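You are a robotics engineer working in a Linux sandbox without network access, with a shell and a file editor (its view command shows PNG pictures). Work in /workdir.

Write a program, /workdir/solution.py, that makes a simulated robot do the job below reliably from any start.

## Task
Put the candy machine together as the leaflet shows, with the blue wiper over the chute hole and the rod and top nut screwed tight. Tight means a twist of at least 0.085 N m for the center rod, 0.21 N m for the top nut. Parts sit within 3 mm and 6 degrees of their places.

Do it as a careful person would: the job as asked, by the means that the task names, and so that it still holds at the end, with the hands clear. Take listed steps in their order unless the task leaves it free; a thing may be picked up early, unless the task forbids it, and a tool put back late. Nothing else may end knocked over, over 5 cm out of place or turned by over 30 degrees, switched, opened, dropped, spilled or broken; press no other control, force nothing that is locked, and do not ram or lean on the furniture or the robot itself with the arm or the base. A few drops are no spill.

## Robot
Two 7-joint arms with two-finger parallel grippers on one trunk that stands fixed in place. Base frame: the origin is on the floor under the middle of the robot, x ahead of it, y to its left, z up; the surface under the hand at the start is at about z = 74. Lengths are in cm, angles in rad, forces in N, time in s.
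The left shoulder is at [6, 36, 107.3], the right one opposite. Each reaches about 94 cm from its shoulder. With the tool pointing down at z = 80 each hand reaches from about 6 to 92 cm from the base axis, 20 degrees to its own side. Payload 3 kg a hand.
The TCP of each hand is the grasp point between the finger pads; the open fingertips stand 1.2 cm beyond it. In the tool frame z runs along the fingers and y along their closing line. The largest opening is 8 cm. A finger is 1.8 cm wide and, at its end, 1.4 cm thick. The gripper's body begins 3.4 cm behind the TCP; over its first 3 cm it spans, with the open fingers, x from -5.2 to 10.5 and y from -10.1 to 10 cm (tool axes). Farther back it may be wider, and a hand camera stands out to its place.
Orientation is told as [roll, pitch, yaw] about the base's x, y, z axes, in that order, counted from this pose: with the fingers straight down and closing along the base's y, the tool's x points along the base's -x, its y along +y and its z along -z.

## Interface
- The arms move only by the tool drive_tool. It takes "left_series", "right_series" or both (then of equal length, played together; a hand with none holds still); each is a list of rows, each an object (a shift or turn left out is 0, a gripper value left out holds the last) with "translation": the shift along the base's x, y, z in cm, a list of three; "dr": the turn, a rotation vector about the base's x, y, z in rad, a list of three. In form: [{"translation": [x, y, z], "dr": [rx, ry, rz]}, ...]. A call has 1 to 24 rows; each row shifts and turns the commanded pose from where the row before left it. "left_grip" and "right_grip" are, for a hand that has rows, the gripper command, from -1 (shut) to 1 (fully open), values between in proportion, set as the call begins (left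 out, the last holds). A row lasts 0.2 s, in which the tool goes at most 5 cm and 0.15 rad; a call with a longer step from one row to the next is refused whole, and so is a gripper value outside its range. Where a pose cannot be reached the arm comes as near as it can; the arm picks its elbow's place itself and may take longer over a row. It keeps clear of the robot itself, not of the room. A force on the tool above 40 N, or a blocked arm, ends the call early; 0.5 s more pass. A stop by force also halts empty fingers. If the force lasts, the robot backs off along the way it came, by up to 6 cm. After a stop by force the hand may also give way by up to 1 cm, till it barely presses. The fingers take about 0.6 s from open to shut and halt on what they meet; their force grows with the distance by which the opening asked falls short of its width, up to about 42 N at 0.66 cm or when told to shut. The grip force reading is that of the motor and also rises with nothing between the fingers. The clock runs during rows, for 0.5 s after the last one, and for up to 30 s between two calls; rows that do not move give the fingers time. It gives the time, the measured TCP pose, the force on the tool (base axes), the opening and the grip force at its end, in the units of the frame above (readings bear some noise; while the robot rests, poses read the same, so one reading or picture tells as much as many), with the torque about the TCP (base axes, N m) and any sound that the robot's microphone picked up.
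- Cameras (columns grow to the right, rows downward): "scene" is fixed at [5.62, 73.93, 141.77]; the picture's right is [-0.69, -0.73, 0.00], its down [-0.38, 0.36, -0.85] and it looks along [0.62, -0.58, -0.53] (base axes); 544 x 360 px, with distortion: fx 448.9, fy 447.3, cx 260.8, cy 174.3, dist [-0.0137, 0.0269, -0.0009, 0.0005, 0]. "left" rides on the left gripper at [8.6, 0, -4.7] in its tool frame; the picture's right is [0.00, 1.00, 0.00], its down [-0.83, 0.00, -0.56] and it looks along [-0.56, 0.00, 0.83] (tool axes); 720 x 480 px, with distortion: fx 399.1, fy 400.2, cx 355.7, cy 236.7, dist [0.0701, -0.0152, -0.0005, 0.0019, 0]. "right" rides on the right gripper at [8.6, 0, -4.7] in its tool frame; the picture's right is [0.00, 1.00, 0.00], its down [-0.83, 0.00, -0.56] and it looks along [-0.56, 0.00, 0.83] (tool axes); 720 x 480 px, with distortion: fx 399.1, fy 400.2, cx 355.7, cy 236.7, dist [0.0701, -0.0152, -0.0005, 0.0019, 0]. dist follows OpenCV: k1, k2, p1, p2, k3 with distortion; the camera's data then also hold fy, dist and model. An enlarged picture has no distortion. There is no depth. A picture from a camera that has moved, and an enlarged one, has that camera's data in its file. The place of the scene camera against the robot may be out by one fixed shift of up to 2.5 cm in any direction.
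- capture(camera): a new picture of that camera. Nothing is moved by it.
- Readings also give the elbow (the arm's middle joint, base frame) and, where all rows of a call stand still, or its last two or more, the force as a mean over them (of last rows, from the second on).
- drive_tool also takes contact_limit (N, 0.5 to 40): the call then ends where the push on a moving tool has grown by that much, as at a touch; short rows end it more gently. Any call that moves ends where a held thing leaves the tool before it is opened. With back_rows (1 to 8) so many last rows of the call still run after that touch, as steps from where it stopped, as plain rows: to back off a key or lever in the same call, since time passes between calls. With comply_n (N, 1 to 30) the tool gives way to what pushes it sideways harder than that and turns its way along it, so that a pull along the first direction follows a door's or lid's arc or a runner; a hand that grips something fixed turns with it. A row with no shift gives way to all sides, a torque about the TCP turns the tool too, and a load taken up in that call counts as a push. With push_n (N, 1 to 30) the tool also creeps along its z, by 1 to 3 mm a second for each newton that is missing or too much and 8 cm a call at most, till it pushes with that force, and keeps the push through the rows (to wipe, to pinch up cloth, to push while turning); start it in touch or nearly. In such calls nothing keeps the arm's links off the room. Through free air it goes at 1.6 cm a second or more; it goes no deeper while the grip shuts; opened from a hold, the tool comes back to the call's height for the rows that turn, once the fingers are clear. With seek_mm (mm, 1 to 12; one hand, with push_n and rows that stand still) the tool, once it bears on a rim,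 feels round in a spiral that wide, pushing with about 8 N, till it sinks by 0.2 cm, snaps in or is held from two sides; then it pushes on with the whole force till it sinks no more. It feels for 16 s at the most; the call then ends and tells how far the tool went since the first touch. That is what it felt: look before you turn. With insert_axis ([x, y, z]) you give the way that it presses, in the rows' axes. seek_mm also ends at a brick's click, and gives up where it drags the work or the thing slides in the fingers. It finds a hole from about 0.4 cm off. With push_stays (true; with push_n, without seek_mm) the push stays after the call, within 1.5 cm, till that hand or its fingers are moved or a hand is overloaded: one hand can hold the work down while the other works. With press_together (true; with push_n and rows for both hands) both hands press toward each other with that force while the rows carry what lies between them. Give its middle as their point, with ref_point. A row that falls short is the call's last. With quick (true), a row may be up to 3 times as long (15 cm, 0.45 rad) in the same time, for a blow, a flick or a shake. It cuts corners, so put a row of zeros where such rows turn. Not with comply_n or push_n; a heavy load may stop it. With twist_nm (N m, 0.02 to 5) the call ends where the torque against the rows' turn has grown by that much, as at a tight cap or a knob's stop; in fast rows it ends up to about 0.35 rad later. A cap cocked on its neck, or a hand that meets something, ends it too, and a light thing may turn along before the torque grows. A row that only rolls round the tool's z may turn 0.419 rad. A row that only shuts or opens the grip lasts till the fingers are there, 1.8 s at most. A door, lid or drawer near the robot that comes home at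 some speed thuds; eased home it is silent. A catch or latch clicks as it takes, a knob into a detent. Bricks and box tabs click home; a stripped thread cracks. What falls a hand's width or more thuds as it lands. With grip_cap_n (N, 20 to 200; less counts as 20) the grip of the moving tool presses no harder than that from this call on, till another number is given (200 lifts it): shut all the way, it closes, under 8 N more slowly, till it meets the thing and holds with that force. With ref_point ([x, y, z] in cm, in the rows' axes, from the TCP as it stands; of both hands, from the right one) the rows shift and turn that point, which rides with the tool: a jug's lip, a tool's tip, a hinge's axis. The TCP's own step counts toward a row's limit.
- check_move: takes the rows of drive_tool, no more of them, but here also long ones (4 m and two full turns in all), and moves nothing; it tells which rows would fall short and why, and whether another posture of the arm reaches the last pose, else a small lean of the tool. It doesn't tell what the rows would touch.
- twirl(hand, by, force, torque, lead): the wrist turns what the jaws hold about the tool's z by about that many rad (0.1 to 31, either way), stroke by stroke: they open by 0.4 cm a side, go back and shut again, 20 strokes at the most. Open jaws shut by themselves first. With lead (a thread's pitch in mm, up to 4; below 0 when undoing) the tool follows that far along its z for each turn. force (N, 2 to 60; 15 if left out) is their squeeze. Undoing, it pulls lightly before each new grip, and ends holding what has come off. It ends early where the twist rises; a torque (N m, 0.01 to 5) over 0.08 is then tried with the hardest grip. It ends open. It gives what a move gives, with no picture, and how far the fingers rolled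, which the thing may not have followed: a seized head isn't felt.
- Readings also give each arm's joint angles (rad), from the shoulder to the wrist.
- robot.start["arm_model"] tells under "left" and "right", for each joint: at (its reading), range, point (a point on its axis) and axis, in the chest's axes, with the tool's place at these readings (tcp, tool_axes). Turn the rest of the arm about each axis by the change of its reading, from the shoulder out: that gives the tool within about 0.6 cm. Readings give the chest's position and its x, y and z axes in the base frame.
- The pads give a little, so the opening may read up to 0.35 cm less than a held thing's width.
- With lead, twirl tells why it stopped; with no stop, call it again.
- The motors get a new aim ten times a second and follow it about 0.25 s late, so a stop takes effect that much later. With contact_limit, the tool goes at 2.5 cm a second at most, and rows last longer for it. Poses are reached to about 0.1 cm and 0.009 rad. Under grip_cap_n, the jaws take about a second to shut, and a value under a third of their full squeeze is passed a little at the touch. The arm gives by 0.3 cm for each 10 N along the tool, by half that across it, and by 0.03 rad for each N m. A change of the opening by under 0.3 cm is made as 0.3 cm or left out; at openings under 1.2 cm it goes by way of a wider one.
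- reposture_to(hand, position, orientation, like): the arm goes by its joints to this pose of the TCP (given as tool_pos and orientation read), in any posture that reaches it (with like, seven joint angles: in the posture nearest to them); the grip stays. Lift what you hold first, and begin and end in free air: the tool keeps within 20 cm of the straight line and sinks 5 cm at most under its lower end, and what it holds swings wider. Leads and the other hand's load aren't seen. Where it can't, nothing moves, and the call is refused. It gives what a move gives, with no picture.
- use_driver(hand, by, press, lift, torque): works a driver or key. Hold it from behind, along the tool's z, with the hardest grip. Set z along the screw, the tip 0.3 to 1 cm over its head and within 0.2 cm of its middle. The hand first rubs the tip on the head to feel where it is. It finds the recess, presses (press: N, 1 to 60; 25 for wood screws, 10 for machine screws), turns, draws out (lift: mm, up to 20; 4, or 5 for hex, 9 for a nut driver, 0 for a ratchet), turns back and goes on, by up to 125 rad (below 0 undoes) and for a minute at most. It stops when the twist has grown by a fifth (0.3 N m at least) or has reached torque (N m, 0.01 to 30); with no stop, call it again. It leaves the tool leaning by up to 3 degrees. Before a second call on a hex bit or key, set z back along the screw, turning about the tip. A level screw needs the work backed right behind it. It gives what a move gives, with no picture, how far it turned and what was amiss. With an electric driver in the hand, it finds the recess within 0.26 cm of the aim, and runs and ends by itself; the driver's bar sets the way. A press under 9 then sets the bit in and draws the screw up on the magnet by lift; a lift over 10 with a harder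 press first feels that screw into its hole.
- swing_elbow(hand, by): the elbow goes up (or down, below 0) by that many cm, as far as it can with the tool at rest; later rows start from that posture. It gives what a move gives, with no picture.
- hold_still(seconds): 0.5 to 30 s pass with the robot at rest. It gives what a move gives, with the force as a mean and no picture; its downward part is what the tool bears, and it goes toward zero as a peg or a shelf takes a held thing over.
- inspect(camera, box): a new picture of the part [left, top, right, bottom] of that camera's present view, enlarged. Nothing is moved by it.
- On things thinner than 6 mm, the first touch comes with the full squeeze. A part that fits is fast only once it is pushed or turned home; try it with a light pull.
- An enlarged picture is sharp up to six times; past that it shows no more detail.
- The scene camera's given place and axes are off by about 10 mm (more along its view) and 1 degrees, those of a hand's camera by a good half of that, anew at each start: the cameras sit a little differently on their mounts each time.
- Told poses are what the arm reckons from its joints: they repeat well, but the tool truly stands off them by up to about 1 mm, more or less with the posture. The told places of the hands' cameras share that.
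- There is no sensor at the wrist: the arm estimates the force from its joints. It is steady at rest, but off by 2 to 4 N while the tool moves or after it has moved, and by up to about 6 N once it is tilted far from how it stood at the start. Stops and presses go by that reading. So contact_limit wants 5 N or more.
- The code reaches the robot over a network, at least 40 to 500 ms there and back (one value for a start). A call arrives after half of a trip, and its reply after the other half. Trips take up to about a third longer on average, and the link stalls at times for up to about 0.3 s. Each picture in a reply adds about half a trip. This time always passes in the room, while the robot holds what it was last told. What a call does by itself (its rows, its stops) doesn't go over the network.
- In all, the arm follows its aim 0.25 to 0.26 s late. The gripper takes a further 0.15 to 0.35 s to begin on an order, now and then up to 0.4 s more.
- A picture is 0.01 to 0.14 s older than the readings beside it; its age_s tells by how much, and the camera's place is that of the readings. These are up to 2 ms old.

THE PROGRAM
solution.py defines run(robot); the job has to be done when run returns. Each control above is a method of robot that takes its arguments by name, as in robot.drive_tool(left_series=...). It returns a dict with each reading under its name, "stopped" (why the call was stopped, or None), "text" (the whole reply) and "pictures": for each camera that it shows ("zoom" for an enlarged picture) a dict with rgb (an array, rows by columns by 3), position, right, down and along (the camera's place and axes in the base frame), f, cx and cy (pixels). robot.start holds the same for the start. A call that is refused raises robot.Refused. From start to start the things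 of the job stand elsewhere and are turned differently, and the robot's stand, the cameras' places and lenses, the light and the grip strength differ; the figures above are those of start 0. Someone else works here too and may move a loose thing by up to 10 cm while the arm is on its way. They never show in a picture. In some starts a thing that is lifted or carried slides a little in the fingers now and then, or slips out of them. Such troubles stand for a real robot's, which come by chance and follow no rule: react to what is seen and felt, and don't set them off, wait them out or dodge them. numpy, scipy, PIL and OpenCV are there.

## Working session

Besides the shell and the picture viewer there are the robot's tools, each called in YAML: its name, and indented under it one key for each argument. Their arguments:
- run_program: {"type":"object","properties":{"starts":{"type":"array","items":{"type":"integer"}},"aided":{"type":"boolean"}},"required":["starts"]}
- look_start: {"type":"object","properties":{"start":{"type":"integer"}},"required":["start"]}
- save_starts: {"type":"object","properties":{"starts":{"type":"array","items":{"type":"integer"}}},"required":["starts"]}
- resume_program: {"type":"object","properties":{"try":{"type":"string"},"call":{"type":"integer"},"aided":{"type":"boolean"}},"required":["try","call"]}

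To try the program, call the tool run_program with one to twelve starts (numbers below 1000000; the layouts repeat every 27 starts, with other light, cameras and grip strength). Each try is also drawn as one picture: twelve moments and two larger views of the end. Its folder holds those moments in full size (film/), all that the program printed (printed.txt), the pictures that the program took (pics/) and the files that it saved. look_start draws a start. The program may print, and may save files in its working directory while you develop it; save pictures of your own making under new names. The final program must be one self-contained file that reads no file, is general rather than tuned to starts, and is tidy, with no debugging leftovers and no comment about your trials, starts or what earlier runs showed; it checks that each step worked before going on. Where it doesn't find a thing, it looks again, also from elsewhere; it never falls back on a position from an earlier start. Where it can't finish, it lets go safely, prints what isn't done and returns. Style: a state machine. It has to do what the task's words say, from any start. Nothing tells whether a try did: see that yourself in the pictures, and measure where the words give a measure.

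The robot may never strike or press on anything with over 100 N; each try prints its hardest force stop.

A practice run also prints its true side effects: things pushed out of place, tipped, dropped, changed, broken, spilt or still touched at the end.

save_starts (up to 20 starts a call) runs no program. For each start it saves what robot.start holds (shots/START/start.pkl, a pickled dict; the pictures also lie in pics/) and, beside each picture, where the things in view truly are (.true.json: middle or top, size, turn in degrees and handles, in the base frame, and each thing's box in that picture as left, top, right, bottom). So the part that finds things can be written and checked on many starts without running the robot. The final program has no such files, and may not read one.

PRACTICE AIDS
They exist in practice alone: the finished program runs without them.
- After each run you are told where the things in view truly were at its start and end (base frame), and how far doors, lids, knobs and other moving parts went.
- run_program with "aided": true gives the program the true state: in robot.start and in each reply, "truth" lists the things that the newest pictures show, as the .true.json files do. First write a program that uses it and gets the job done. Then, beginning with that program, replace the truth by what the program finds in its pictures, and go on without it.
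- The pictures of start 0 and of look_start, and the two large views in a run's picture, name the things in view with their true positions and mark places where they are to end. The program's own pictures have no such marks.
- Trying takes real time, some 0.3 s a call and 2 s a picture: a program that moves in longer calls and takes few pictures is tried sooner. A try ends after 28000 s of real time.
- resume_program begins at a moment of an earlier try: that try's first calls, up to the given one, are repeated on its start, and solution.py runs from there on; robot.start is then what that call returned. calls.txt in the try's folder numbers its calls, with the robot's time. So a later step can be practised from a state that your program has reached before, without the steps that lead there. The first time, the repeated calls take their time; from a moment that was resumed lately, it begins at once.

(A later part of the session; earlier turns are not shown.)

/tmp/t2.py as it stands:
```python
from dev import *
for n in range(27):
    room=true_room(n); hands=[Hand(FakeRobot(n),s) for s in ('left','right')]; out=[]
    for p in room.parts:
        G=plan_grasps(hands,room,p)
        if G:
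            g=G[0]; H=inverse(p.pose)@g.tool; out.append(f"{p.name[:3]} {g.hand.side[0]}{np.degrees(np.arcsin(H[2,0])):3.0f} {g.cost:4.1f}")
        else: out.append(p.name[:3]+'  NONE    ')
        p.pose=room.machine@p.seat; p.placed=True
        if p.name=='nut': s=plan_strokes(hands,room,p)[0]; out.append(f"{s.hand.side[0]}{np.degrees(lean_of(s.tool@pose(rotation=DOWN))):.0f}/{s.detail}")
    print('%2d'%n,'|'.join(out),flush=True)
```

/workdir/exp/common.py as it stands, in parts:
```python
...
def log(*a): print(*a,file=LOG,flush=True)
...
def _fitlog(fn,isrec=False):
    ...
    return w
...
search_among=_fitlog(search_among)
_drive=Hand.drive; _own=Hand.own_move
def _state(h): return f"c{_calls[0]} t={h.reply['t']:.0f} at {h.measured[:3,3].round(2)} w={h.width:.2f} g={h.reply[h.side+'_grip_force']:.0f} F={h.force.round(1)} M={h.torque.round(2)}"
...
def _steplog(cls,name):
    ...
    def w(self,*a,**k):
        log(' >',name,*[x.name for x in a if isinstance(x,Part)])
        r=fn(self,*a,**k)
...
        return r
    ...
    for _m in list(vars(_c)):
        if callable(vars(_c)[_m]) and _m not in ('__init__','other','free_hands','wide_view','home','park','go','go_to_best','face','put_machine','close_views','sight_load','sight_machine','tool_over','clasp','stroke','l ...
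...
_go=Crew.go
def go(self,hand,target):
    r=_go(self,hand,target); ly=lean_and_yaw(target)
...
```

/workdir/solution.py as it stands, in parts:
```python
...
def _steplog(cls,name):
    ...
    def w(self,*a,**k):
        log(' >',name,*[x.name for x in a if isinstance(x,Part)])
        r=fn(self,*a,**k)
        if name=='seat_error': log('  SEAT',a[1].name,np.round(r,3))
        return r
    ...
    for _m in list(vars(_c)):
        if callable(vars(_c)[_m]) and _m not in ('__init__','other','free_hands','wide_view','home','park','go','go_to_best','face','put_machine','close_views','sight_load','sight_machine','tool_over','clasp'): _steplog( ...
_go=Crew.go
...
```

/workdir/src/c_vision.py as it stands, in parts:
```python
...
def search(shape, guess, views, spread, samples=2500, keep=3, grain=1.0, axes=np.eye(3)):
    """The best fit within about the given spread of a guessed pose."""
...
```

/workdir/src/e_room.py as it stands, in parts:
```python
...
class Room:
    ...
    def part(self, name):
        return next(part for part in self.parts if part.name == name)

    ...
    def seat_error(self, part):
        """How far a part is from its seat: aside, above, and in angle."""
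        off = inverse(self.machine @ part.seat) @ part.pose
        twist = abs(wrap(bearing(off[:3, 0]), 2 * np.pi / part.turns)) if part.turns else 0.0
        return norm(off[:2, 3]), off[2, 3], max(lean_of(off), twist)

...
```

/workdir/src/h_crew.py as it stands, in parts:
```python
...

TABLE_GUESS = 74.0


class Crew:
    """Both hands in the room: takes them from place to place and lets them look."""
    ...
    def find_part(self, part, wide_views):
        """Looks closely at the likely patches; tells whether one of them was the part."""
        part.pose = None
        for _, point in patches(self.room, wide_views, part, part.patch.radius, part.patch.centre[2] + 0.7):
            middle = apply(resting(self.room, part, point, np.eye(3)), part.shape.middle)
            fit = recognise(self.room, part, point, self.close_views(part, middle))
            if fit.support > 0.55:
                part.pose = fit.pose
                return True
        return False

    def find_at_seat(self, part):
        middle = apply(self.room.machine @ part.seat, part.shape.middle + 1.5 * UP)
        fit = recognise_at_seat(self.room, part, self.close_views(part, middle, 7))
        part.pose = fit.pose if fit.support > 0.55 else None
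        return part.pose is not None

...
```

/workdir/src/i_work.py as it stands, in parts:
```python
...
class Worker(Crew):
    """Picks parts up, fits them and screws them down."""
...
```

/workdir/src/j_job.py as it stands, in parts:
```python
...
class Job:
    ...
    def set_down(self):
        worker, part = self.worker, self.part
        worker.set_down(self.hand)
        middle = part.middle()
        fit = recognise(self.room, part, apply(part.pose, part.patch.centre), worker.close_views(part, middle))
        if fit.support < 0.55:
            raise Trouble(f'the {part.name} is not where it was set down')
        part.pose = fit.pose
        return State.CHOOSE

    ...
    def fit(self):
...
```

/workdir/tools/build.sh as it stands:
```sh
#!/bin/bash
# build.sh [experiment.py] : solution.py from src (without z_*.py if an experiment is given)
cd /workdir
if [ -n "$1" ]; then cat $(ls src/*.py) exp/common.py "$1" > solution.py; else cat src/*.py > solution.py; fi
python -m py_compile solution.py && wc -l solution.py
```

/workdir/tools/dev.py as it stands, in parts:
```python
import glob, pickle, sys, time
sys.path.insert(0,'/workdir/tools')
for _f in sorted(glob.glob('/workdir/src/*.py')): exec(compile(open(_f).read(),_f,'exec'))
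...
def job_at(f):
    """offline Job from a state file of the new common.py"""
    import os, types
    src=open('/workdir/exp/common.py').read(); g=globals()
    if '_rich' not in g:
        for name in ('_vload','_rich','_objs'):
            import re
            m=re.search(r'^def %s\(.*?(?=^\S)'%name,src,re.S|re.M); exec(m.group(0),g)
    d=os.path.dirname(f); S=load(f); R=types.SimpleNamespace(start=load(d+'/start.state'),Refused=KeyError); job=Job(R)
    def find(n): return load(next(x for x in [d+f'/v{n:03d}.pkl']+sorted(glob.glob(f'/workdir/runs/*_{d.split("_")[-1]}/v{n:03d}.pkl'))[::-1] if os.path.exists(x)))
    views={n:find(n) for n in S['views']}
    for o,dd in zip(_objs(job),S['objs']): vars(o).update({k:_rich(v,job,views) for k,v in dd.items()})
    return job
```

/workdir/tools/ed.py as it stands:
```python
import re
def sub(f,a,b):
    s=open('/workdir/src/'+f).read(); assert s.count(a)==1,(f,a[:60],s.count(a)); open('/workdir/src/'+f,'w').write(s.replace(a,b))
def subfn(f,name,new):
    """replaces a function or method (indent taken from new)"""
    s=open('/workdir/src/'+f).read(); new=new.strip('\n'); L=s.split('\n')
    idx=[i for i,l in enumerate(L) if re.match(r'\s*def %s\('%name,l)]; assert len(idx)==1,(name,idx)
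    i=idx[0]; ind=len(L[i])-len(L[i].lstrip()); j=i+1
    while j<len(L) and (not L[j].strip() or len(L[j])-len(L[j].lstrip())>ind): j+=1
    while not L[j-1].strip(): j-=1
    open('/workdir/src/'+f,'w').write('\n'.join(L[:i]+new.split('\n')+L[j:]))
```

```bash
cd /workdir; python - <<'E'
s=open('exp/common.py').read()
s=s.replace("if name=='seat_error': log('  SEAT',a[1].name,np.round(r,3))","if name=='sight_seated': log('  SEAT',a[1].name,np.round(self.room.seat_error(a[1]),3))")
s=s.replace("'tool_over','clasp')","'tool_over','clasp','stroke','look_at_machine')")
s=s.replace("recognise=_fitlog(recognise,True);","recognise=_fitlog(recognise,True); _ras=recognise_at_seat\ndef recognise_at_seat(room,part,views): return _fitlog(lambda r,p,x,v:_ras(r,p,v),True)(room,part,None,views)\n").replace("\n search_among=","\nsearch_among=")
s=s.replace("_go=Crew.go\n","""_stroke=Worker.stroke
def stroke(self,hand,part,path,**k):
    r=_stroke(self,hand,part,path,**k); log(f'  TWIST {part.name} {len(path)-1} {r:.2f}'); return r
Worker.stroke=stroke
_go=Crew.go
""")
open('exp/common.py','w').write(s)
E
grep -n "^search_among\|_ras" exp/common.py
(time tools/py tools/bench_rec.py '019_*') 2>&1 | cut -c1-150 | tail -60
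```

```text
62:refine=_fitlog(refine); search=_fitlog(search); recognise=_fitlog(recognise,True); _ras=recognise_at_seat
63:def recognise_at_seat(room,part,views): return _fitlog(lambda r,p,x,v:_ras(r,p,v),True)(room,part,None,views)
64:search_among=_fitlog(search_among)
gear True 6 [0.84 0.86 0.88 0.88 0.9  0.9 ]
      019_start1 v20 gear   TRUE  old 0.83 new 0.84 lean 15 err [0.03 0.   0.11] 11.5s
      019_start0 v19 gear   TRUE  old 0.86 new 0.86 lean 0 err [ 0.09 -0.04  0.02] 2.3s
wheel True 6 [0.93 0.94 0.94 0.95 0.95 0.95]
      019_start1 v16 wheel  TRUE  old 0.88 new 0.93 lean 0 err [0.01 0.02 0.09] 1.6s
      019_start0 v15 wheel  TRUE  old 0.62 new 0.94 lean 0 err [-0.08 -0.05 -0.  ] 1.8s
wiper True 7 [0.87 0.89 0.89 0.9  0.9  0.91 0.92]
      019_start22 v17 wiper  TRUE  old 0.85 new 0.87 lean 14 err [-1.27 -0.84 -0.32] 2.7s
      019_start1 v18 wiper  TRUE  old 0.89 new 0.89 lean 0 err [1.01 1.18 0.03] 2.8s
rod True 6 [0.76 0.77 0.8  0.81 0.82 0.82]
      019_start0 v21 rod    TRUE  old 0.76 new 0.76 lean 0 err [ 0.02 -0.07 -0.12] 6.9s
      019_start1 v22 rod    TRUE  old 0.76 new 0.77 lean 0 err [ 0.02 -0.03  0.01] 6.9s
rod False 1 [0.32]
      019_start9 v27 rod    other old 0.32 new 0.32 lean 167 err [-7.73  5.97 -0.69] 6.8s
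globe True 6 [0.8  0.87 0.97 0.99 1.01 1.09]
      019_start1 v10 globe  TRUE  old 0.60 new 0.80 lean 1 err [-0.02 -0.03  0.  ] 9.2s
      019_start6 v9 globe  TRUE  old 0.82 new 0.87 lean 8 err [ 0.04 -0.14 -0.  ] 1.7s
lid True 8 [0.19 0.22 0.94 0.94 0.95 0.95 0.96 0.97]
      019_start1 v194 lid    TRUE  old 0.18 new 0.19 lean 144 err [ 2.11 -0.81  0.46] 7.4s
      019_start1 v119 lid    TRUE  old 0.22 new 0.22 lean 134 err [ 3.22 -0.84 -0.14] 6.9s
lid False 41 [0.49 0.49 0.44 0.44 0.44 0.44 0.43 0.43 0.43 0.43 0.43 0.43 0.42 0.42]
      019_start1 v196 lid    other old 0.49 new 0.49 lean 42 err [-11.1  -21.51   0.4 ] 5.7s
      019_start1 v96 lid    other old 0.49 new 0.49 lean 7 err [-11.03 -21.34  -1.12] 5.5s
nut True 18 [0.89 0.89 0.89 0.89 0.9  0.9  0.9  0.9  0.94 0.95 0.95 0.95 0.96 0.96]
      019_start2 v102 nut    TRUE  old 0.88 new 0.89 lean 180 err [ 0.06 -0.11  0.05] 7.2s
      019_start2 v94 nut    TRUE  old 0.88 new 0.89 lean 180 err [ 0.06 -0.1   0.01] 7.1s
nut False 1 [0.3]
      019_start0 v79 nut    other old 0.29 new 0.30 lean 121 err [-17.84  14.29   0.52] 7.0s
dish True 9 [0.84 0.85 0.89 0.9  0.9  0.9  0.91 0.91 0.92]
      019_start1 v14 dish   TRUE  old 0.84 new 0.84 lean 0 err [-0.   -0.09  0.07] 4.5s
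      019_start2 v13 dish   TRUE  old 0.80 new 0.85 lean 1 err [-0.03  0.08 -0.12] 1.0s
dish False 9 [0.33 0.32 0.29 0.28 0.28 0.28 0.28 0.27 0.25]
      019_start6 v17 dish   other old 0.33 new 0.33 lean 148 err [  7.04 -33.28  -0.4 ] 4.7s
      019_start9 v17 dish   other old 0.32 new 0.32 lean 150 err [  5.13 -31.24   0.27] 4.7s

real	5m8.912s
user	10m0.621s
sys	0m7.670s
```

```bash
cd /workdir; time tools/py /tmp/t2.py
```

```text
 0 gea l  0  1.5|whe l  0  0.8|wip r-20  0.9|rod r 20  0.4|glo l  0  0.0|lid l  0  0.0|nut  NONE    |l0/24|dis r-30  4.3
 1 gea r 30  2.0|whe r 20  1.3|wip r 20  0.7|rod r 10  0.2|glo r 30  1.3|lid r  0  0.0|nut r 20  0.5|r0/24|dis r 57  6.6
 2 gea r 20  2.4|whe l  0  0.8|wip r-10  1.5|rod r 20  0.4|glo l  0  0.0|lid l  0  0.0|nut  NONE    |l0/24|dis r-30  5.4
 3 gea r 30  2.3|whe l 10  1.0|wip r-20  1.4|rod r 20  0.5|glo l 20  0.5|lid l 10  0.1|nut r 20  0.7|l8/13|dis r-30  4.6
 4 gea r 20  2.7|whe r 20  1.3|wip r 30  1.4|rod r 20  0.5|glo l  0  0.0|lid l-10  0.2|nut l  0  0.0|l0/24|dis l-30  5.9
 5 gea l  0  1.5|whe r 10  1.0|wip r-10  0.4|rod r 10  0.1|glo l 10  0.2|lid l-10  0.2|nut r-10  0.1|l0/24|dis l-30  5.3
 6 gea r-10  2.2|whe r 10  1.1|wip r 20  0.5|rod r 10  0.4|glo l 20  0.6|lid l-10  0.7|nut r 20  0.5|r16/13|dis l-30  4.9
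 7 gea r 30  2.4|whe r 20  1.5|wip r 20  0.6|rod r 20  0.5|glo l 20  0.5|lid l 10  0.1|nut r 20  0.6|l8/13|dis l-30  5.0
 8 gea r-10  2.2|whe r-10  1.0|wip r-10  0.3|rod r 10  0.1|glo l 10  0.2|lid l  0  0.1|nut r-10  0.3|l0/24|dis l-30  5.2
 9 gea r 10  1.9|whe r  0  0.8|wip r  0  0.5|rod r 10  0.1|glo l 10  0.2|lid l 10  0.1|nut r 10  0.1|l0/24|dis l-30  5.0
10 gea l  0  1.5|whe r 20  1.3|wip r 20  0.5|rod r 20  0.4|glo l  0  0.1|lid l  0  0.0|nut l  0  0.0|l0/24|dis l-30  5.7
11 gea r 30  2.1|whe l  0  0.8|wip r 20  0.9|rod r 20  0.4|glo l  0  0.1|lid l  0  0.1|nut l  0  0.2|l0/24|dis l-30  5.7
12 gea l  0  1.8|whe r 20  1.4|wip r 10  0.7|rod r 20  0.4|glo l  0  0.1|lid l  0  0.0|nut l  0  0.0|l0/24|dis r-30  4.3
13 gea l  0  1.7|whe r 30  2.6|wip l 20  1.2|rod r 30  1.1|glo l-10  0.4|lid l 10  0.1|nut r 30  1.1|l0/24|dis r-30  4.4
14 gea l  0  1.5|whe l  0  0.8|wip r 20  0.5|rod r 20  0.5|glo l  0  0.1|lid l  0  0.0|nut r 20  0.6|l0/24|dis r-30  4.3
15 gea l  0  1.5|whe r 10  1.0|wip r-10  0.2|rod r 10  0.1|glo l 10  0.2|lid l  0  0.0|nut r 10  0.1|l0/24|dis r-30  4.8
16 gea r 30  2.1|whe l-10  1.0|wip r 40  2.1|rod r 20  0.5|glo l 20  0.5|lid l-10  0.1|nut r 20  0.7|l8/13|dis r-30  5.0
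17 gea r 10  1.9|whe r 10  1.0|wip r-10  0.7|rod r 10  0.1|glo l 10  0.2|lid l  0  0.0|nut r 10  0.1|l0/24|dis r-30  4.6
18 gea l  0  1.5|whe l-10  1.0|wip r-10  0.8|rod r 20  0.4|glo l  0  0.1|lid l  0  0.0|nut r 20  0.5|l0/24|dis l-30  5.8
19 gea r 20  2.1|whe r 20  1.3|wip r-10  2.5|rod r 20  0.5|glo l  0  0.0|lid l  0  0.0|nut l  0  0.0|l0/24|dis l-30  5.8
20 gea l  0  1.5|whe r-10  1.0|wip r 20  0.7|rod r 10  0.1|glo l 10  0.2|lid l  0  0.0|nut r-10  0.1|l0/24|dis r-30  4.7
21 gea l  0  1.5|whe l  0  0.9|wip r-10  0.6|rod r 20  0.4|glo l  0  0.1|lid l  0  0.0|nut r 20  0.5|l0/24|dis l-30  5.7
22 gea r 20  2.1|whe r 10  1.2|wip r 10  0.3|rod r 10  0.4|glo l 20  0.5|lid l 20  0.5|nut r 20  0.6|r16/13|dis r-30  4.9
23 gea l  0  1.6|whe r  0  0.8|wip r 10  0.2|rod r 10  0.1|glo l-10  0.2|lid l 10  0.1|nut l 10  0.1|l0/24|dis r-30  5.4
24 gea r 20  2.1|whe l  0  0.8|wip r 10  0.7|rod r 20  0.5|glo l  0  0.0|lid l  0  0.0|nut l-10  0.1|l0/24|dis r-30  4.4
25 gea l-10  1.9|whe r 20  1.4|wip r-20  1.4|rod r 20  0.5|glo l 20  0.5|lid l-10  0.1|nut r 20  0.6|l8/13|dis l-30  5.1
26 gea r 10  1.9|whe r 10  1.0|wip l  0  0.0|rod r 10  0.1|glo l 10  0.2|lid l  0  0.1|nut r 10  0.1|l0/24|dis r-30  4.6
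real	3m53.330s
user	3m30.879s
sys	0m21.827s
```

```bash
cd /workdir; sed -i 's/fit.support > 0.55:\n                part.pose/XX/' src/h_crew.py; python - <<'E'
import sys; sys.path.insert(0,'/workdir/tools')
from ed import *
sub('h_crew.py',"            if fit.support > 0.55:\n                part.pose","            if fit.support > RECOGNISED:\n                part.pose")
sub('h_crew.py',"fit.pose if fit.support > 0.55 else None","fit.pose if fit.support > RECOGNISED else None")
sub('h_crew.py',"TABLE_GUESS = 74.0\n","TABLE_GUESS = 74.0\nRECOGNISED = 0.58\n")
sub('j_job.py',"if fit.support < 0.55:","if fit.support < RECOGNISED:")
E
cat > exp/full2.py <<'E'
SPARE_TRAVEL=0.2
_screw=Worker.screw
def screw(self,part):
    t=part.thread; part.thread=t._replace(twist=9)
    try: h=_screw(self,part)
    finally: part.thread=t
    part.tight=True; return h
Worker.screw=screw
E
cat > tools/sumlog.py <<'E'
import sys,re,glob
for run in sorted(glob.glob(f'/workdir/runs/{sys.argv[1]}_*'),key=lambda r:int(r.split('start')[-1])):
    n=int(run.split('start')[-1]); out=[]; tw=[]
    try: L=open(run+'/log.txt').read().split('\n')
    except FileNotFoundError: print(n,'no log'); continue
    st=''; seats=[]; sw=0; odd=[]
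    for l in L:
        if l.startswith('=='): st=' '.join(l.split()[1:5]).replace(' call ','@')
        if l.startswith('!!') or 'SOUND' in l or 'REFUSED' in l or 'Traceback' in l: out.append(f'   [{st}] {l.strip()[:150]}')
        if 'STOP' in l and 'TOUCH' not in l and 'torque grew' not in l: out.append(f'   [{st}] '+l[l.index('STOP'):][:120])
        if l.startswith(('== BRING','== FIND','== SET')): odd.append(st)
        if l.startswith('  SEAT'): v=[float(x) for x in l.split('[')[1].strip(']').split()]; seats.append(f'{l.split()[1][:3]} {v[0]:.2f}/{v[1]:.2f}/{v[2]*57.3:.0f}')
        if l.startswith('  TWIST'):
            _,p,k,t=l.split()
            if not tw or tw[-1][0]!=p: tw.append([p])
            tw[-1].append(('|' if k!='1' else '')+str(round(float(t)*100)))
        m=re.search(r'swing (\d+) j',l)
        if m: sw=max(sw,int(m[1]))
    print(f'{n} (L{n%27})',[l for l in L if l.startswith('END')],'swing',sw,' '.join(odd[:6]))
    if 's' in sys.argv[2:]: print('   ',' '.join(seats))
    if 't' in sys.argv[2:]:
        for t in tw: print('   ',' '.join(t))
    print('\n'.join(out[:8])) if out else 0
E
tools/build.sh exp/full2.py
```

```text
2210 solution.py
```

run_program:
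  starts: [27,28,29,30,31,33,35,40,43,46,49,53]

```text
start 27: the program ran to its end; ended at 998 s after 632 calls; force stops 0; side effects: candy knob on the floor; picture: runs/022_start27/film.png
truly, at the start (base frame, cm): drive gear middle [59.2, -18.5, 76.3], turned -175.0 degrees; portion wheel middle [67.2, -5.4, 76.1], turned 81.0 degrees; wiper middle [67.3, -31.2, 75.8], turned -75.0 degrees; globe middle [73.5, 50.7, 80.5], turned 146.0 degrees; globe lid middle [73.6, 23.8, 75.7], turned 106.0 degrees; catch dish middle [60.3, 25.9, 75.9], turned -144.0 degrees; center rod middle [74.1, -28.4, 80.3], turned 2.0 degrees; top nut middle [80.1, 0.3, 75.1], turned 89.0 degrees; wheel board middle [68.6, -17.6, 75.1], turned -88.0 degrees; candy machine base middle [70.8, 10.2, 80.5], turned -90.0 degrees; candy machine handle middle [74.0, 3.4, 78.1], turned to -720.0 degrees (shut -720.0, open 720.0); globe board middle [67.5, 38.5, 74.4], turned -92.0 degrees
truly, at the end (base frame, cm): drive gear middle [75.0, 9.9, 82.4], turned 39.0 degrees; portion wheel middle [75.0, 9.9, 83.0], turned -21.0 degrees; wiper middle [74.0, 11.2, 85.1], turned -140.0 degrees; globe middle [73.5, 50.7, 80.5], turned 146.0 degrees; globe lid middle [73.6, 23.8, 75.7], turned 106.0 degrees; catch dish middle [60.3, 25.9, 75.9], turned -144.0 degrees; center rod middle [75.0, 10.0, 91.5], turned 72.0 degrees; top nut middle [33.9, -10.2, 1.3], turned -102.0 degrees
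truly, parts that move: candy machine handle turns from -720 (shut) to 720 (open) degrees: -720 at the start, -720 to -720 on the way, -720 at the end
pick: the gear slipped out of the fingers
bring_out: the hand touched something on its way to the nut
set_down: the nut slipped out of the fingers
recover: the right hand was stopped on its way: stopped in row 12 (right hand): the arm was blocked (forearm on something outside); the commanded pose is now the measured one
recover: the right hand was stopped on its way: stopped in row 3 (right hand): the arm was blocked; the commanded pose is now the measured one
recover: the right hand was stopped on its way: stopped in row 2 (right hand): the arm was blocked; the commanded pose is now the measured one
recover: the right hand was stopped on its way: stopped in row 3 (right hand): the arm was blocked; the commanded pose is now the measured one
recover: the right hand was stopped on its way: stopped in row 2 (right hand): the arm was blocked; the commanded pose is now the measured one
finish: the right hand was stopped on its way: stopped in row 2 (right hand): the arm was blocked (forearm on something outside); the commanded pose is now the measured one
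not done: the globe is not in its place
not done: the lid is not in its place
not done: the nut is not in its place
not done: the dish is not in its place

start 28: the program ran to its end; ended at 1672 s after 856 calls; force stops 0; side effects: none; picture: runs/022_start28/film.png
truly, at the start (base frame, cm): drive gear middle [37.9, -44.6, 76.0], turned -150.0 degrees; portion wheel middle [46.9, -53.5, 76.1], turned 93.0 degrees; wiper middle [26.7, -63.3, 75.8], turned -41.0 degrees; globe middle [87.2, -8.7, 80.5], turned 85.0 degrees; globe lid middle [69.4, -18.8, 75.7], turned -92.0 degrees; catch dish middle [81.9, -26.9, 75.9], turned -79.0 degrees; center rod middle [35.4, -67.9, 80.3], turned -50.0 degrees; top nut middle [33.5, -71.7, 76.0], turned 102.0 degrees; wheel board middle [40.7, -57.0, 75.1], turned -140.0 degrees; candy machine handle middle [58.3, -46.4, 78.1], turned to -720.0 degrees (shut -720.0, open 720.0); globe board middle [77.0, -19.7, 74.4], turned -143.0 degrees
truly, at the end (base frame, cm): portion wheel middle [63.1, -41.9, 83.0], turned 42.0 degrees; wiper middle [62.0, -40.7, 85.1], turned -138.0 degrees; globe middle [63.1, -41.8, 89.2], turned 156.0 degrees; globe lid middle [63.1, -41.8, 95.0], turned 107.0 degrees; catch dish middle [56.9, -34.7, 76.0], turned -77.0 degrees; center rod middle [63.1, -41.8, 91.5], turned 87.0 degrees; top nut middle [63.1, -41.8, 96.9], turned -121.0 degrees; candy machine handle middle [57.9, -46.2, 78.1], turned to -720.0 degrees (shut -720.0, open 720.0); candy machine base middle [61.0, -39.4, 80.5], turned -139.0 degrees; wheel board middle [40.7, -57.0, 75.1], turned -140.0 degrees
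truly, parts that move: candy machine handle turns from -720 (shut) to 720 (open) degrees: -720 at the start, -720 to -720 on the way, -720 at the end
pick: the wheel is no longer where it was

start 29: the program ran to its end; ended at 1506 s after 947 calls; force stops 0; side effects: none; picture: runs/022_start29/film.png
truly, at the start (base frame, cm): drive gear middle [81.4, -18.1, 75.9], turned -108.0 degrees; portion wheel middle [58.2, -5.0, 75.9], turned 99.0 degrees; wiper middle [67.6, -27.1, 75.8], turned -19.0 degrees; globe middle [76.2, 49.1, 80.5], turned 115.0 degrees; globe lid middle [75.7, 28.7, 75.7], turned 142.0 degrees; catch dish middle [61.6, 30.9, 75.9], turned -98.0 degrees; center rod middle [74.8, -27.3, 80.3], turned 0.0 degrees; top nut middle [84.2, -1.5, 75.1], turned 101.0 degrees; candy machine base middle [70.8, 10.2, 80.5], turned -90.0 degrees; wheel board middle [69.8, -16.3, 75.1], turned -90.0 degrees; candy machine handle middle [74.0, 3.4, 78.1], turned to -720.0 degrees (shut -720.0, open 720.0); globe board middle [68.8, 41.0, 74.4], turned -94.0 degrees
truly, at the end (base frame, cm): drive gear middle [73.9, 10.1, 82.4], turned -95.0 degrees; portion wheel middle [74.0, 10.2, 83.0], turned 145.0 degrees; wiper middle [72.4, 10.2, 85.1], turned -95.0 degrees; globe middle [73.9, 10.1, 89.2], turned 52.0 degrees; globe lid middle [73.9, 10.1, 95.0], turned -8.0 degrees; catch dish middle [64.7, 10.9, 76.0], turned -175.0 degrees; center rod middle [73.9, 10.1, 91.5], turned 116.0 degrees; top nut middle [73.9, 10.1, 96.9], turned 82.0 degrees; wheel board middle [69.8, -16.3, 75.1], turned -90.0 degrees
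truly, parts that move: candy machine handle turns from -720 (shut) to 720 (open) degrees: -720 at the start, -720 to -720 on the way, -720 at the end
pick: the wiper is no longer where it was
finish: the right hand was stopped on its way: stopped in row 15 (right hand): the arm was blocked; the commanded pose is now the measured one

start 30: the program ran to its end; ended at 285 s after 210 calls; force stops 0; side effects: none; picture: runs/022_start30/film.png
truly, at the start (base frame, cm): drive gear middle [78.4, -11.9, 76.3], turned 47.0 degrees; portion wheel middle [64.6, -9.0, 76.1], turned 79.0 degrees; wiper middle [68.5, -37.8, 75.5], turned -90.0 degrees; globe middle [65.9, 41.2, 80.5], turned -18.0 degrees; globe lid middle [80.6, 30.4, 75.7], turned -38.0 degrees; catch dish middle [65.6, 21.1, 75.9], turned 172.0 degrees; center rod middle [79.2, -31.6, 80.3], turned 3.0 degrees; top nut middle [86.1, -36.8, 75.1], turned -162.0 degrees; candy machine base middle [75.8, 5.2, 80.5], turned -90.0 degrees; candy machine handle middle [79.0, -1.6, 78.1], turned to -720.0 degrees (shut -720.0, open 720.0); globe board middle [74.4, 33.7, 74.4], turned -93.0 degrees; wheel board middle [73.7, -20.8, 75.1], turned -87.0 degrees; candy machine leaflet middle [97.7, 6.5, 87.3], turned -88.0 degrees
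truly, at the end (base frame, cm): drive gear middle [78.4, -11.9, 76.3], turned 47.0 degrees; portion wheel middle [64.6, -9.0, 76.1], turned 79.0 degrees; wiper middle [68.5, -37.8, 75.5], turned -90.0 degrees; globe middle [65.9, 41.2, 80.5], turned -18.0 degrees; globe lid middle [80.6, 30.4, 75.7], turned -38.0 degrees; catch dish middle [65.6, 21.1, 75.9], turned 172.0 degrees; center rod middle [79.2, -31.6, 80.3], turned 3.0 degrees; top nut middle [86.1, -36.8, 75.1], turned -162.0 degrees
truly, parts that move: candy machine handle turns from -720 (shut) to 720 (open) degrees: -720 at the start, -720 to -720 on the way, -720 at the end
survey: no way leads to the next place
survey: the right hand was stopped on its way: stopped in row 18 (right hand): the arm was blocked; the commanded pose is now the measured one
survey: the right hand was stopped on its way: stopped in row 2 (right hand): the arm was blocked (forearm on something outside); the commanded pose is now the measured one
survey: the right hand was stopped on its way: stopped in row 3 (right hand): the arm was blocked; the commanded pose is now the measured one
survey: the right hand was stopped on its way: stopped in row 3 (right hand): the arm was blocked; the commanded pose is now the measured one
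survey: the right hand was stopped on its way: stopped in row 4 (right hand): the arm was blocked; the commanded pose is now the measured one
survey: the right hand was stopped on its way: stopped in row 2 (right hand): the arm was blocked; the commanded pose is now the measured one
not done: the gear is not in its place
not done: the wheel is not in its place
not done: the wiper is not in its place
not done: the rod is not in its place
not done: the globe is not in its place
not done: the lid is not in its place
not done: the nut is not in its place
not done: the dish is not in its place

start 31: the program ran to its end; ended at 1400 s after 920 calls; force stops 0; side effects: none; picture: runs/022_start31/film.png
truly, at the start (base frame, cm): drive gear middle [78.2, -3.8, 76.1], turned 24.0 degrees; portion wheel middle [75.2, -18.9, 76.1], turned -20.0 degrees; wiper middle [62.8, -31.8, 75.8], turned -101.0 degrees; globe middle [81.1, 47.4, 80.4], turned -37.0 degrees; globe lid middle [74.5, 22.8, 75.7], turned 155.0 degrees; catch dish middle [58.1, 36.8, 75.7], turned -107.0 degrees; center rod middle [76.2, -28.1, 80.3], turned 9.0 degrees; top nut middle [61.4, -10.9, 76.0], turned -37.0 degrees; candy machine base middle [70.8, 10.2, 80.5], turned -90.0 degrees; candy machine handle middle [74.0, 3.4, 78.1], turned to -720.0 degrees (shut -720.0, open 720.0); globe board middle [69.1, 38.4, 74.4], turned -96.0 degrees; wheel board middle [69.6, -18.0, 75.1], turned -81.0 degrees; candy machine leaflet middle [93.7, -0.5, 87.3], turned -90.0 degrees
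truly, at the end (base frame, cm): portion wheel middle [74.1, 10.3, 83.0], turned 88.0 degrees; wiper middle [72.5, 10.3, 85.1], turned -92.0 degrees; globe middle [74.0, 10.2, 89.2], turned -19.0 degrees; globe lid middle [74.1, 10.3, 95.0], turned -175.0 degrees; catch dish middle [64.8, 10.7, 76.0], turned 108.0 degrees; center rod middle [74.1, 10.2, 91.5], turned 133.0 degrees; top nut middle [74.1, 10.2, 96.9], turned 71.0 degrees
truly, parts that move: candy machine handle turns from -720 (shut) to 720 (open) degrees: -720 at the start, -720 to -720 on the way, -720 at the end

start 33: the program ran to its end; ended at 2160 s after 1273 calls; force stops 0; side effects: none; picture: runs/022_start33/film.png
truly, at the start (base frame, cm): drive gear middle [74.6, -41.9, 75.9], turned 81.0 degrees; portion wheel middle [77.2, -18.8, 76.1], turned 21.0 degrees; wiper middle [63.0, -41.5, 75.6], turned -178.0 degrees; globe middle [83.6, 32.8, 80.2], turned 166.0 degrees; globe lid middle [80.4, 15.1, 75.7], turned -75.0 degrees; catch dish middle [69.6, 12.9, 75.9], turned -103.0 degrees; center rod middle [77.7, -35.1, 80.3], turned 9.0 degrees; top nut middle [82.0, -35.2, 76.0], turned 74.0 degrees; wheel board middle [71.0, -25.0, 75.1], turned -81.0 degrees
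truly, at the end (base frame, cm): portion wheel middle [78.4, -2.2, 83.0], turned 113.0 degrees; wiper middle [77.2, -1.3, 85.1], turned -124.0 degrees; globe middle [78.5, -2.2, 89.2], turned 119.0 degrees; globe lid middle [78.5, -2.1, 95.0], turned -174.0 degrees; catch dish middle [71.1, 3.6, 76.0], turned -136.0 degrees; center rod middle [78.5, -2.2, 91.5], turned 129.0 degrees; top nut middle [78.5, -2.2, 96.9], turned -97.0 degrees
truly, parts that move: candy machine handle turns from -720 (shut) to 720 (open) degrees: -720 at the start, -720 to -720 on the way, -720 at the end
screw: row 1 steps farther than a row can; nothing moved
screw: the fingers missed the rod

start 35: the program ran to its end; ended at 635 s after 520 calls; force stops 0; side effects: candy gear on the floor; picture: runs/022_start35/film.png
truly, at the start (base frame, cm): drive gear middle [76.9, -28.2, 76.3], turned -137.0 degrees; portion wheel middle [78.5, -14.1, 76.1], turned 177.0 degrees; wiper middle [64.9, -37.0, 75.8], turned -17.0 degrees; globe middle [72.6, 47.9, 80.5], turned 94.0 degrees; globe lid middle [81.0, 22.0, 75.7], turned 61.0 degrees; catch dish middle [69.1, 23.4, 75.9], turned -20.0 degrees; center rod middle [79.0, -34.1, 80.3], turned 2.0 degrees; top nut middle [86.2, -33.6, 75.1], turned -86.0 degrees; candy machine base middle [75.8, 5.2, 80.5], turned -90.0 degrees; candy machine handle middle [79.0, -1.6, 78.1], turned to -720.0 degrees (shut -720.0, open 720.0); globe board middle [76.2, 35.3, 74.4], turned -99.0 degrees
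truly, at the end (base frame, cm): portion wheel middle [78.5, -14.1, 76.1], turned 177.0 degrees; wiper middle [64.9, -37.0, 75.8], turned -17.0 degrees; globe middle [72.6, 47.9, 80.5], turned 94.0 degrees; globe lid middle [81.0, 22.0, 75.7], turned 61.0 degrees; catch dish middle [69.1, 23.4, 75.9], turned -20.0 degrees; center rod middle [79.0, -34.1, 80.3], turned 2.0 degrees; top nut middle [86.2, -33.6, 75.1], turned -86.0 degrees
truly, parts that move: candy machine handle turns from -720 (shut) to 720 (open) degrees: -720 at the start, -720 to -720 on the way, -720 at the end
fit: the gear does not go down into its seat
fit: the gear slipped out of the fingers
find: the gear is nowhere to be seen
find: the gear is nowhere to be seen
find: the gear is nowhere to be seen
find: the gear is nowhere to be seen
find: the gear is nowhere to be seen
not done: the gear is not in its place
not done: the wheel is not in its place
not done: the wiper is not in its place
not done: the rod is not in its place
not done: the globe is not in its place
not done: the lid is not in its place
not done: the nut is not in its place
not done: the dish is not in its place

start 40: the program ran to its end; ended at 1543 s after 921 calls; force stops 0; side effects: none; picture: runs/022_start40/film.png
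truly, at the start (base frame, cm): drive gear middle [68.5, -9.8, 76.3], turned -94.0 degrees; portion wheel middle [81.6, -8.0, 76.1], turned -129.0 degrees; wiper middle [65.1, -21.9, 75.5], turned -146.0 degrees; globe middle [86.6, 48.6, 80.3], turned 46.0 degrees; globe lid middle [73.9, 32.7, 75.7], turned -110.0 degrees; catch dish middle [65.0, 21.9, 75.5], turned 3.0 degrees; center rod middle [81.4, -25.1, 80.3], turned -2.0 degrees; top nut middle [83.9, -18.0, 76.0], turned 11.0 degrees; wheel board middle [76.7, -14.0, 75.1], turned -92.0 degrees; candy machine base middle [75.8, 10.2, 80.5], turned -90.0 degrees; candy machine handle middle [79.0, 3.4, 78.1], turned to -720.0 degrees (shut -720.0, open 720.0)
truly, at the end (base frame, cm): drive gear middle [79.3, 10.1, 82.4], turned -37.0 degrees; portion wheel middle [79.4, 10.1, 83.0], turned 143.0 degrees; wiper middle [77.8, 10.3, 85.1], turned -97.0 degrees; globe middle [79.3, 10.1, 89.2], turned 64.0 degrees; globe lid middle [79.3, 10.1, 95.0], turned 108.0 degrees; catch dish middle [70.0, 11.4, 76.0], turned 157.0 degrees; center rod middle [79.3, 10.1, 91.5], turned 81.0 degrees; top nut middle [79.3, 10.1, 96.9], turned -76.0 degrees
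truly, parts that move: candy machine handle turns from -720 (shut) to 720 (open) degrees: -720 at the start, -720 to -720 on the way, -720 at the end
pick: the right hand was stopped on its way: stopped in row 14 (right hand): the arm was blocked (forearm on something outside); the commanded pose is now the measured one
recover: the right hand was stopped on its way: stopped in row 2 (right hand): the arm was blocked; the commanded pose is now the measured one
check: the globe is 0.31 cm beside its seat, -0.08 cm above it and 3 degrees off

start 43: the program ran to its end; ended at 2546 s after 1701 calls; force stops 0; side effects: none; picture: runs/022_start43/film.png
truly, at the start (base frame, cm): drive gear middle [63.7, -24.4, 76.0], turned 50.0 degrees; portion wheel middle [66.3, -8.9, 76.1], turned -174.0 degrees; wiper middle [64.6, -36.4, 75.8], turned -123.0 degrees; globe middle [79.4, 46.2, 80.5], turned -167.0 degrees; globe lid middle [83.1, 25.0, 75.7], turned -147.0 degrees; catch dish middle [65.5, 24.7, 75.6], turned 82.0 degrees; center rod middle [79.7, -33.2, 80.3], turned -2.0 degrees; top nut middle [84.7, -28.6, 76.0], turned 24.0 degrees; candy machine base middle [75.8, 5.2, 80.5], turned -90.0 degrees; candy machine handle middle [79.0, -1.6, 78.1], turned to -720.0 degrees (shut -720.0, open 720.0); globe board middle [75.8, 36.8, 74.4], turned -87.0 degrees; wheel board middle [75.1, -22.0, 75.1], turned -92.0 degrees
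truly, at the end (base frame, cm): drive gear middle [81.7, 5.1, 82.4], turned -98.0 degrees; portion wheel middle [81.7, 5.1, 83.0], turned 82.0 degrees; wiper middle [82.6, 6.4, 85.1], turned 143.0 degrees; globe middle [81.8, 5.1, 89.2], turned 59.0 degrees; globe lid middle [81.8, 5.1, 95.0], turned 137.0 degrees; catch dish middle [61.7, 9.3, 75.0], turned 69.0 degrees; center rod middle [81.7, 5.1, 91.5], turned 9.0 degrees; top nut middle [81.7, 5.1, 96.9], turned -11.0 degrees
truly, parts that move: candy machine handle turns from -720 (shut) to 720 (open) degrees: -720 at the start, -720 to -720 on the way, -720 at the end
fit: the wiper slipped out of the fingers
screw: row 1 steps farther than a row can; nothing moved
screw: the fingers missed the rod
screw: the fingers missed the rod
fit: the base is no longer where it was
recover: the base is nowhere to be seen
fit: the base is no longer where it was
recover: the base is nowhere to be seen
fit: the base is no longer where it was
fit: the base is no longer where it was
fit: the base is no longer where it was
not done: the dish is not in its place

start 46: the program ran to its end; ended at 1411 s after 828 calls; force stops 0; side effects: none; picture: runs/022_start46/film.png
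truly, at the start (base frame, cm): drive gear middle [81.2, -22.4, 76.3], turned -20.0 degrees; portion wheel middle [72.9, -10.7, 76.1], turned 132.0 degrees; wiper middle [66.2, -25.6, 75.8], turned -81.0 degrees; globe middle [77.7, 52.8, 80.3], turned -80.0 degrees; globe lid middle [72.0, 31.6, 75.7], turned -56.0 degrees; catch dish middle [59.0, 39.7, 75.8], turned 179.0 degrees; center rod middle [77.5, -29.4, 80.3], turned 3.0 degrees; top nut middle [58.5, -6.6, 75.1], turned -160.0 degrees; candy machine base middle [70.8, 10.2, 80.5], turned -90.0 degrees; candy machine handle middle [74.0, 3.4, 78.1], turned to -720.0 degrees (shut -720.0, open 720.0); globe board middle [69.3, 38.2, 74.4], turned -100.0 degrees; wheel board middle [71.9, -18.6, 75.1], turned -87.0 degrees
truly, at the end (base frame, cm): portion wheel middle [73.4, 10.4, 83.0], turned -172.0 degrees; wiper middle [72.0, 11.0, 85.1], turned -114.0 degrees; globe middle [73.4, 10.3, 89.2], turned -149.0 degrees; globe lid middle [73.4, 10.3, 95.0], turned 130.0 degrees; catch dish middle [64.9, 14.1, 76.0], turned -9.0 degrees; center rod middle [73.4, 10.3, 91.5], turned 81.0 degrees; top nut middle [73.4, 10.3, 96.9], turned -138.0 degrees
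truly, parts that move: candy machine handle turns from -720 (shut) to 720 (open) degrees: -720 at the start, -720 to -720 on the way, -720 at the end

start 49: the program ran to its end; ended at 1365 s after 726 calls; force stops 0; side effects: none; picture: runs/022_start49/film.png
truly, at the start (base frame, cm): drive gear middle [63.8, -23.8, 76.1], turned -7.0 degrees; portion wheel middle [76.6, -18.5, 76.1], turned 129.0 degrees; wiper middle [63.5, -41.0, 75.5], turned 121.0 degrees; globe middle [71.8, 37.8, 80.5], turned 51.0 degrees; globe lid middle [82.5, 18.6, 75.7], turned 21.0 degrees; catch dish middle [66.7, 18.1, 75.7], turned 158.0 degrees; center rod middle [79.8, -37.3, 80.3], turned 0.0 degrees; top nut middle [86.8, -45.8, 75.1], turned 82.0 degrees; wheel board middle [74.8, -26.3, 75.1], turned -90.0 degrees
truly, at the end (base frame, cm): portion wheel middle [79.1, 0.1, 83.0], turned -91.0 degrees; wiper middle [77.6, 0.1, 85.1], turned -90.0 degrees; globe middle [71.8, 37.8, 80.5], turned 51.0 degrees; globe lid middle [82.5, 18.6, 75.7], turned 21.0 degrees; catch dish middle [66.7, 18.1, 75.7], turned 158.0 degrees; center rod middle [79.1, 0.1, 91.5], turned 154.0 degrees; top nut middle [94.6, -47.9, 75.1], turned 81.0 degrees
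truly, parts that move: candy machine handle turns from -720 (shut) to 720 (open) degrees: -720 at the start, -720 to -720 on the way, -720 at the end
bring_out: the nut is no longer where it was
find: no way leads to the next place
find: no way leads to the next place
find: no way leads to the next place
find: no way leads to the next place
find: no way leads to the next place
find: no way leads to the next place
not done: the globe is not in its place
not done: the lid is not in its place
not done: the nut is not in its place
not done: the dish is not in its place

start 53: the program ran to its end; ended at 1609 s after 1006 calls; force stops 0; side effects: panel door leaf is still touched; picture: runs/022_start53/film.png
truly, at the start (base frame, cm): drive gear middle [69.7, -25.7, 76.3], turned 7.0 degrees; portion wheel middle [75.4, -10.3, 76.1], turned 20.0 degrees; wiper middle [63.7, -9.2, 75.8], turned -92.0 degrees; globe middle [73.0, 35.3, 80.5], turned 80.0 degrees; globe lid middle [76.9, 18.6, 75.7], turned -105.0 degrees; catch dish middle [60.0, 23.4, 75.6], turned 90.0 degrees; center rod middle [75.3, -32.6, 80.3], turned -5.0 degrees; top nut middle [78.9, -22.2, 76.0], turned 161.0 degrees; candy machine base middle [70.8, 5.2, 80.5], turned -90.0 degrees; candy machine handle middle [74.0, -1.6, 78.1], turned to -720.0 degrees (shut -720.0, open 720.0); wheel board middle [71.3, -21.3, 75.1], turned -95.0 degrees; globe board middle [70.5, 31.4, 74.4], turned -86.0 degrees
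truly, at the end (base frame, cm): portion wheel middle [72.5, 5.3, 83.0], turned 122.0 degrees; wiper middle [71.2, 5.9, 85.1], turned -117.0 degrees; globe middle [72.6, 5.2, 89.2], turned 53.0 degrees; globe lid middle [72.6, 5.2, 95.0], turned 134.0 degrees; catch dish middle [64.4, 9.7, 76.0], turned -85.0 degrees; center rod middle [72.6, 5.2, 91.5], turned 88.0 degrees; top nut middle [72.6, 5.2, 96.9], turned -172.0 degrees
truly, parts that move: candy machine handle turns from -720 (shut) to 720 (open) degrees: -720 at the start, -720 to -720 on the way, -720 at the end
screw: the fingers missed the rod
finish: the right hand was stopped on its way: stopped in row 18 (right hand): the arm was blocked; the commanded pose is now the measured one
```

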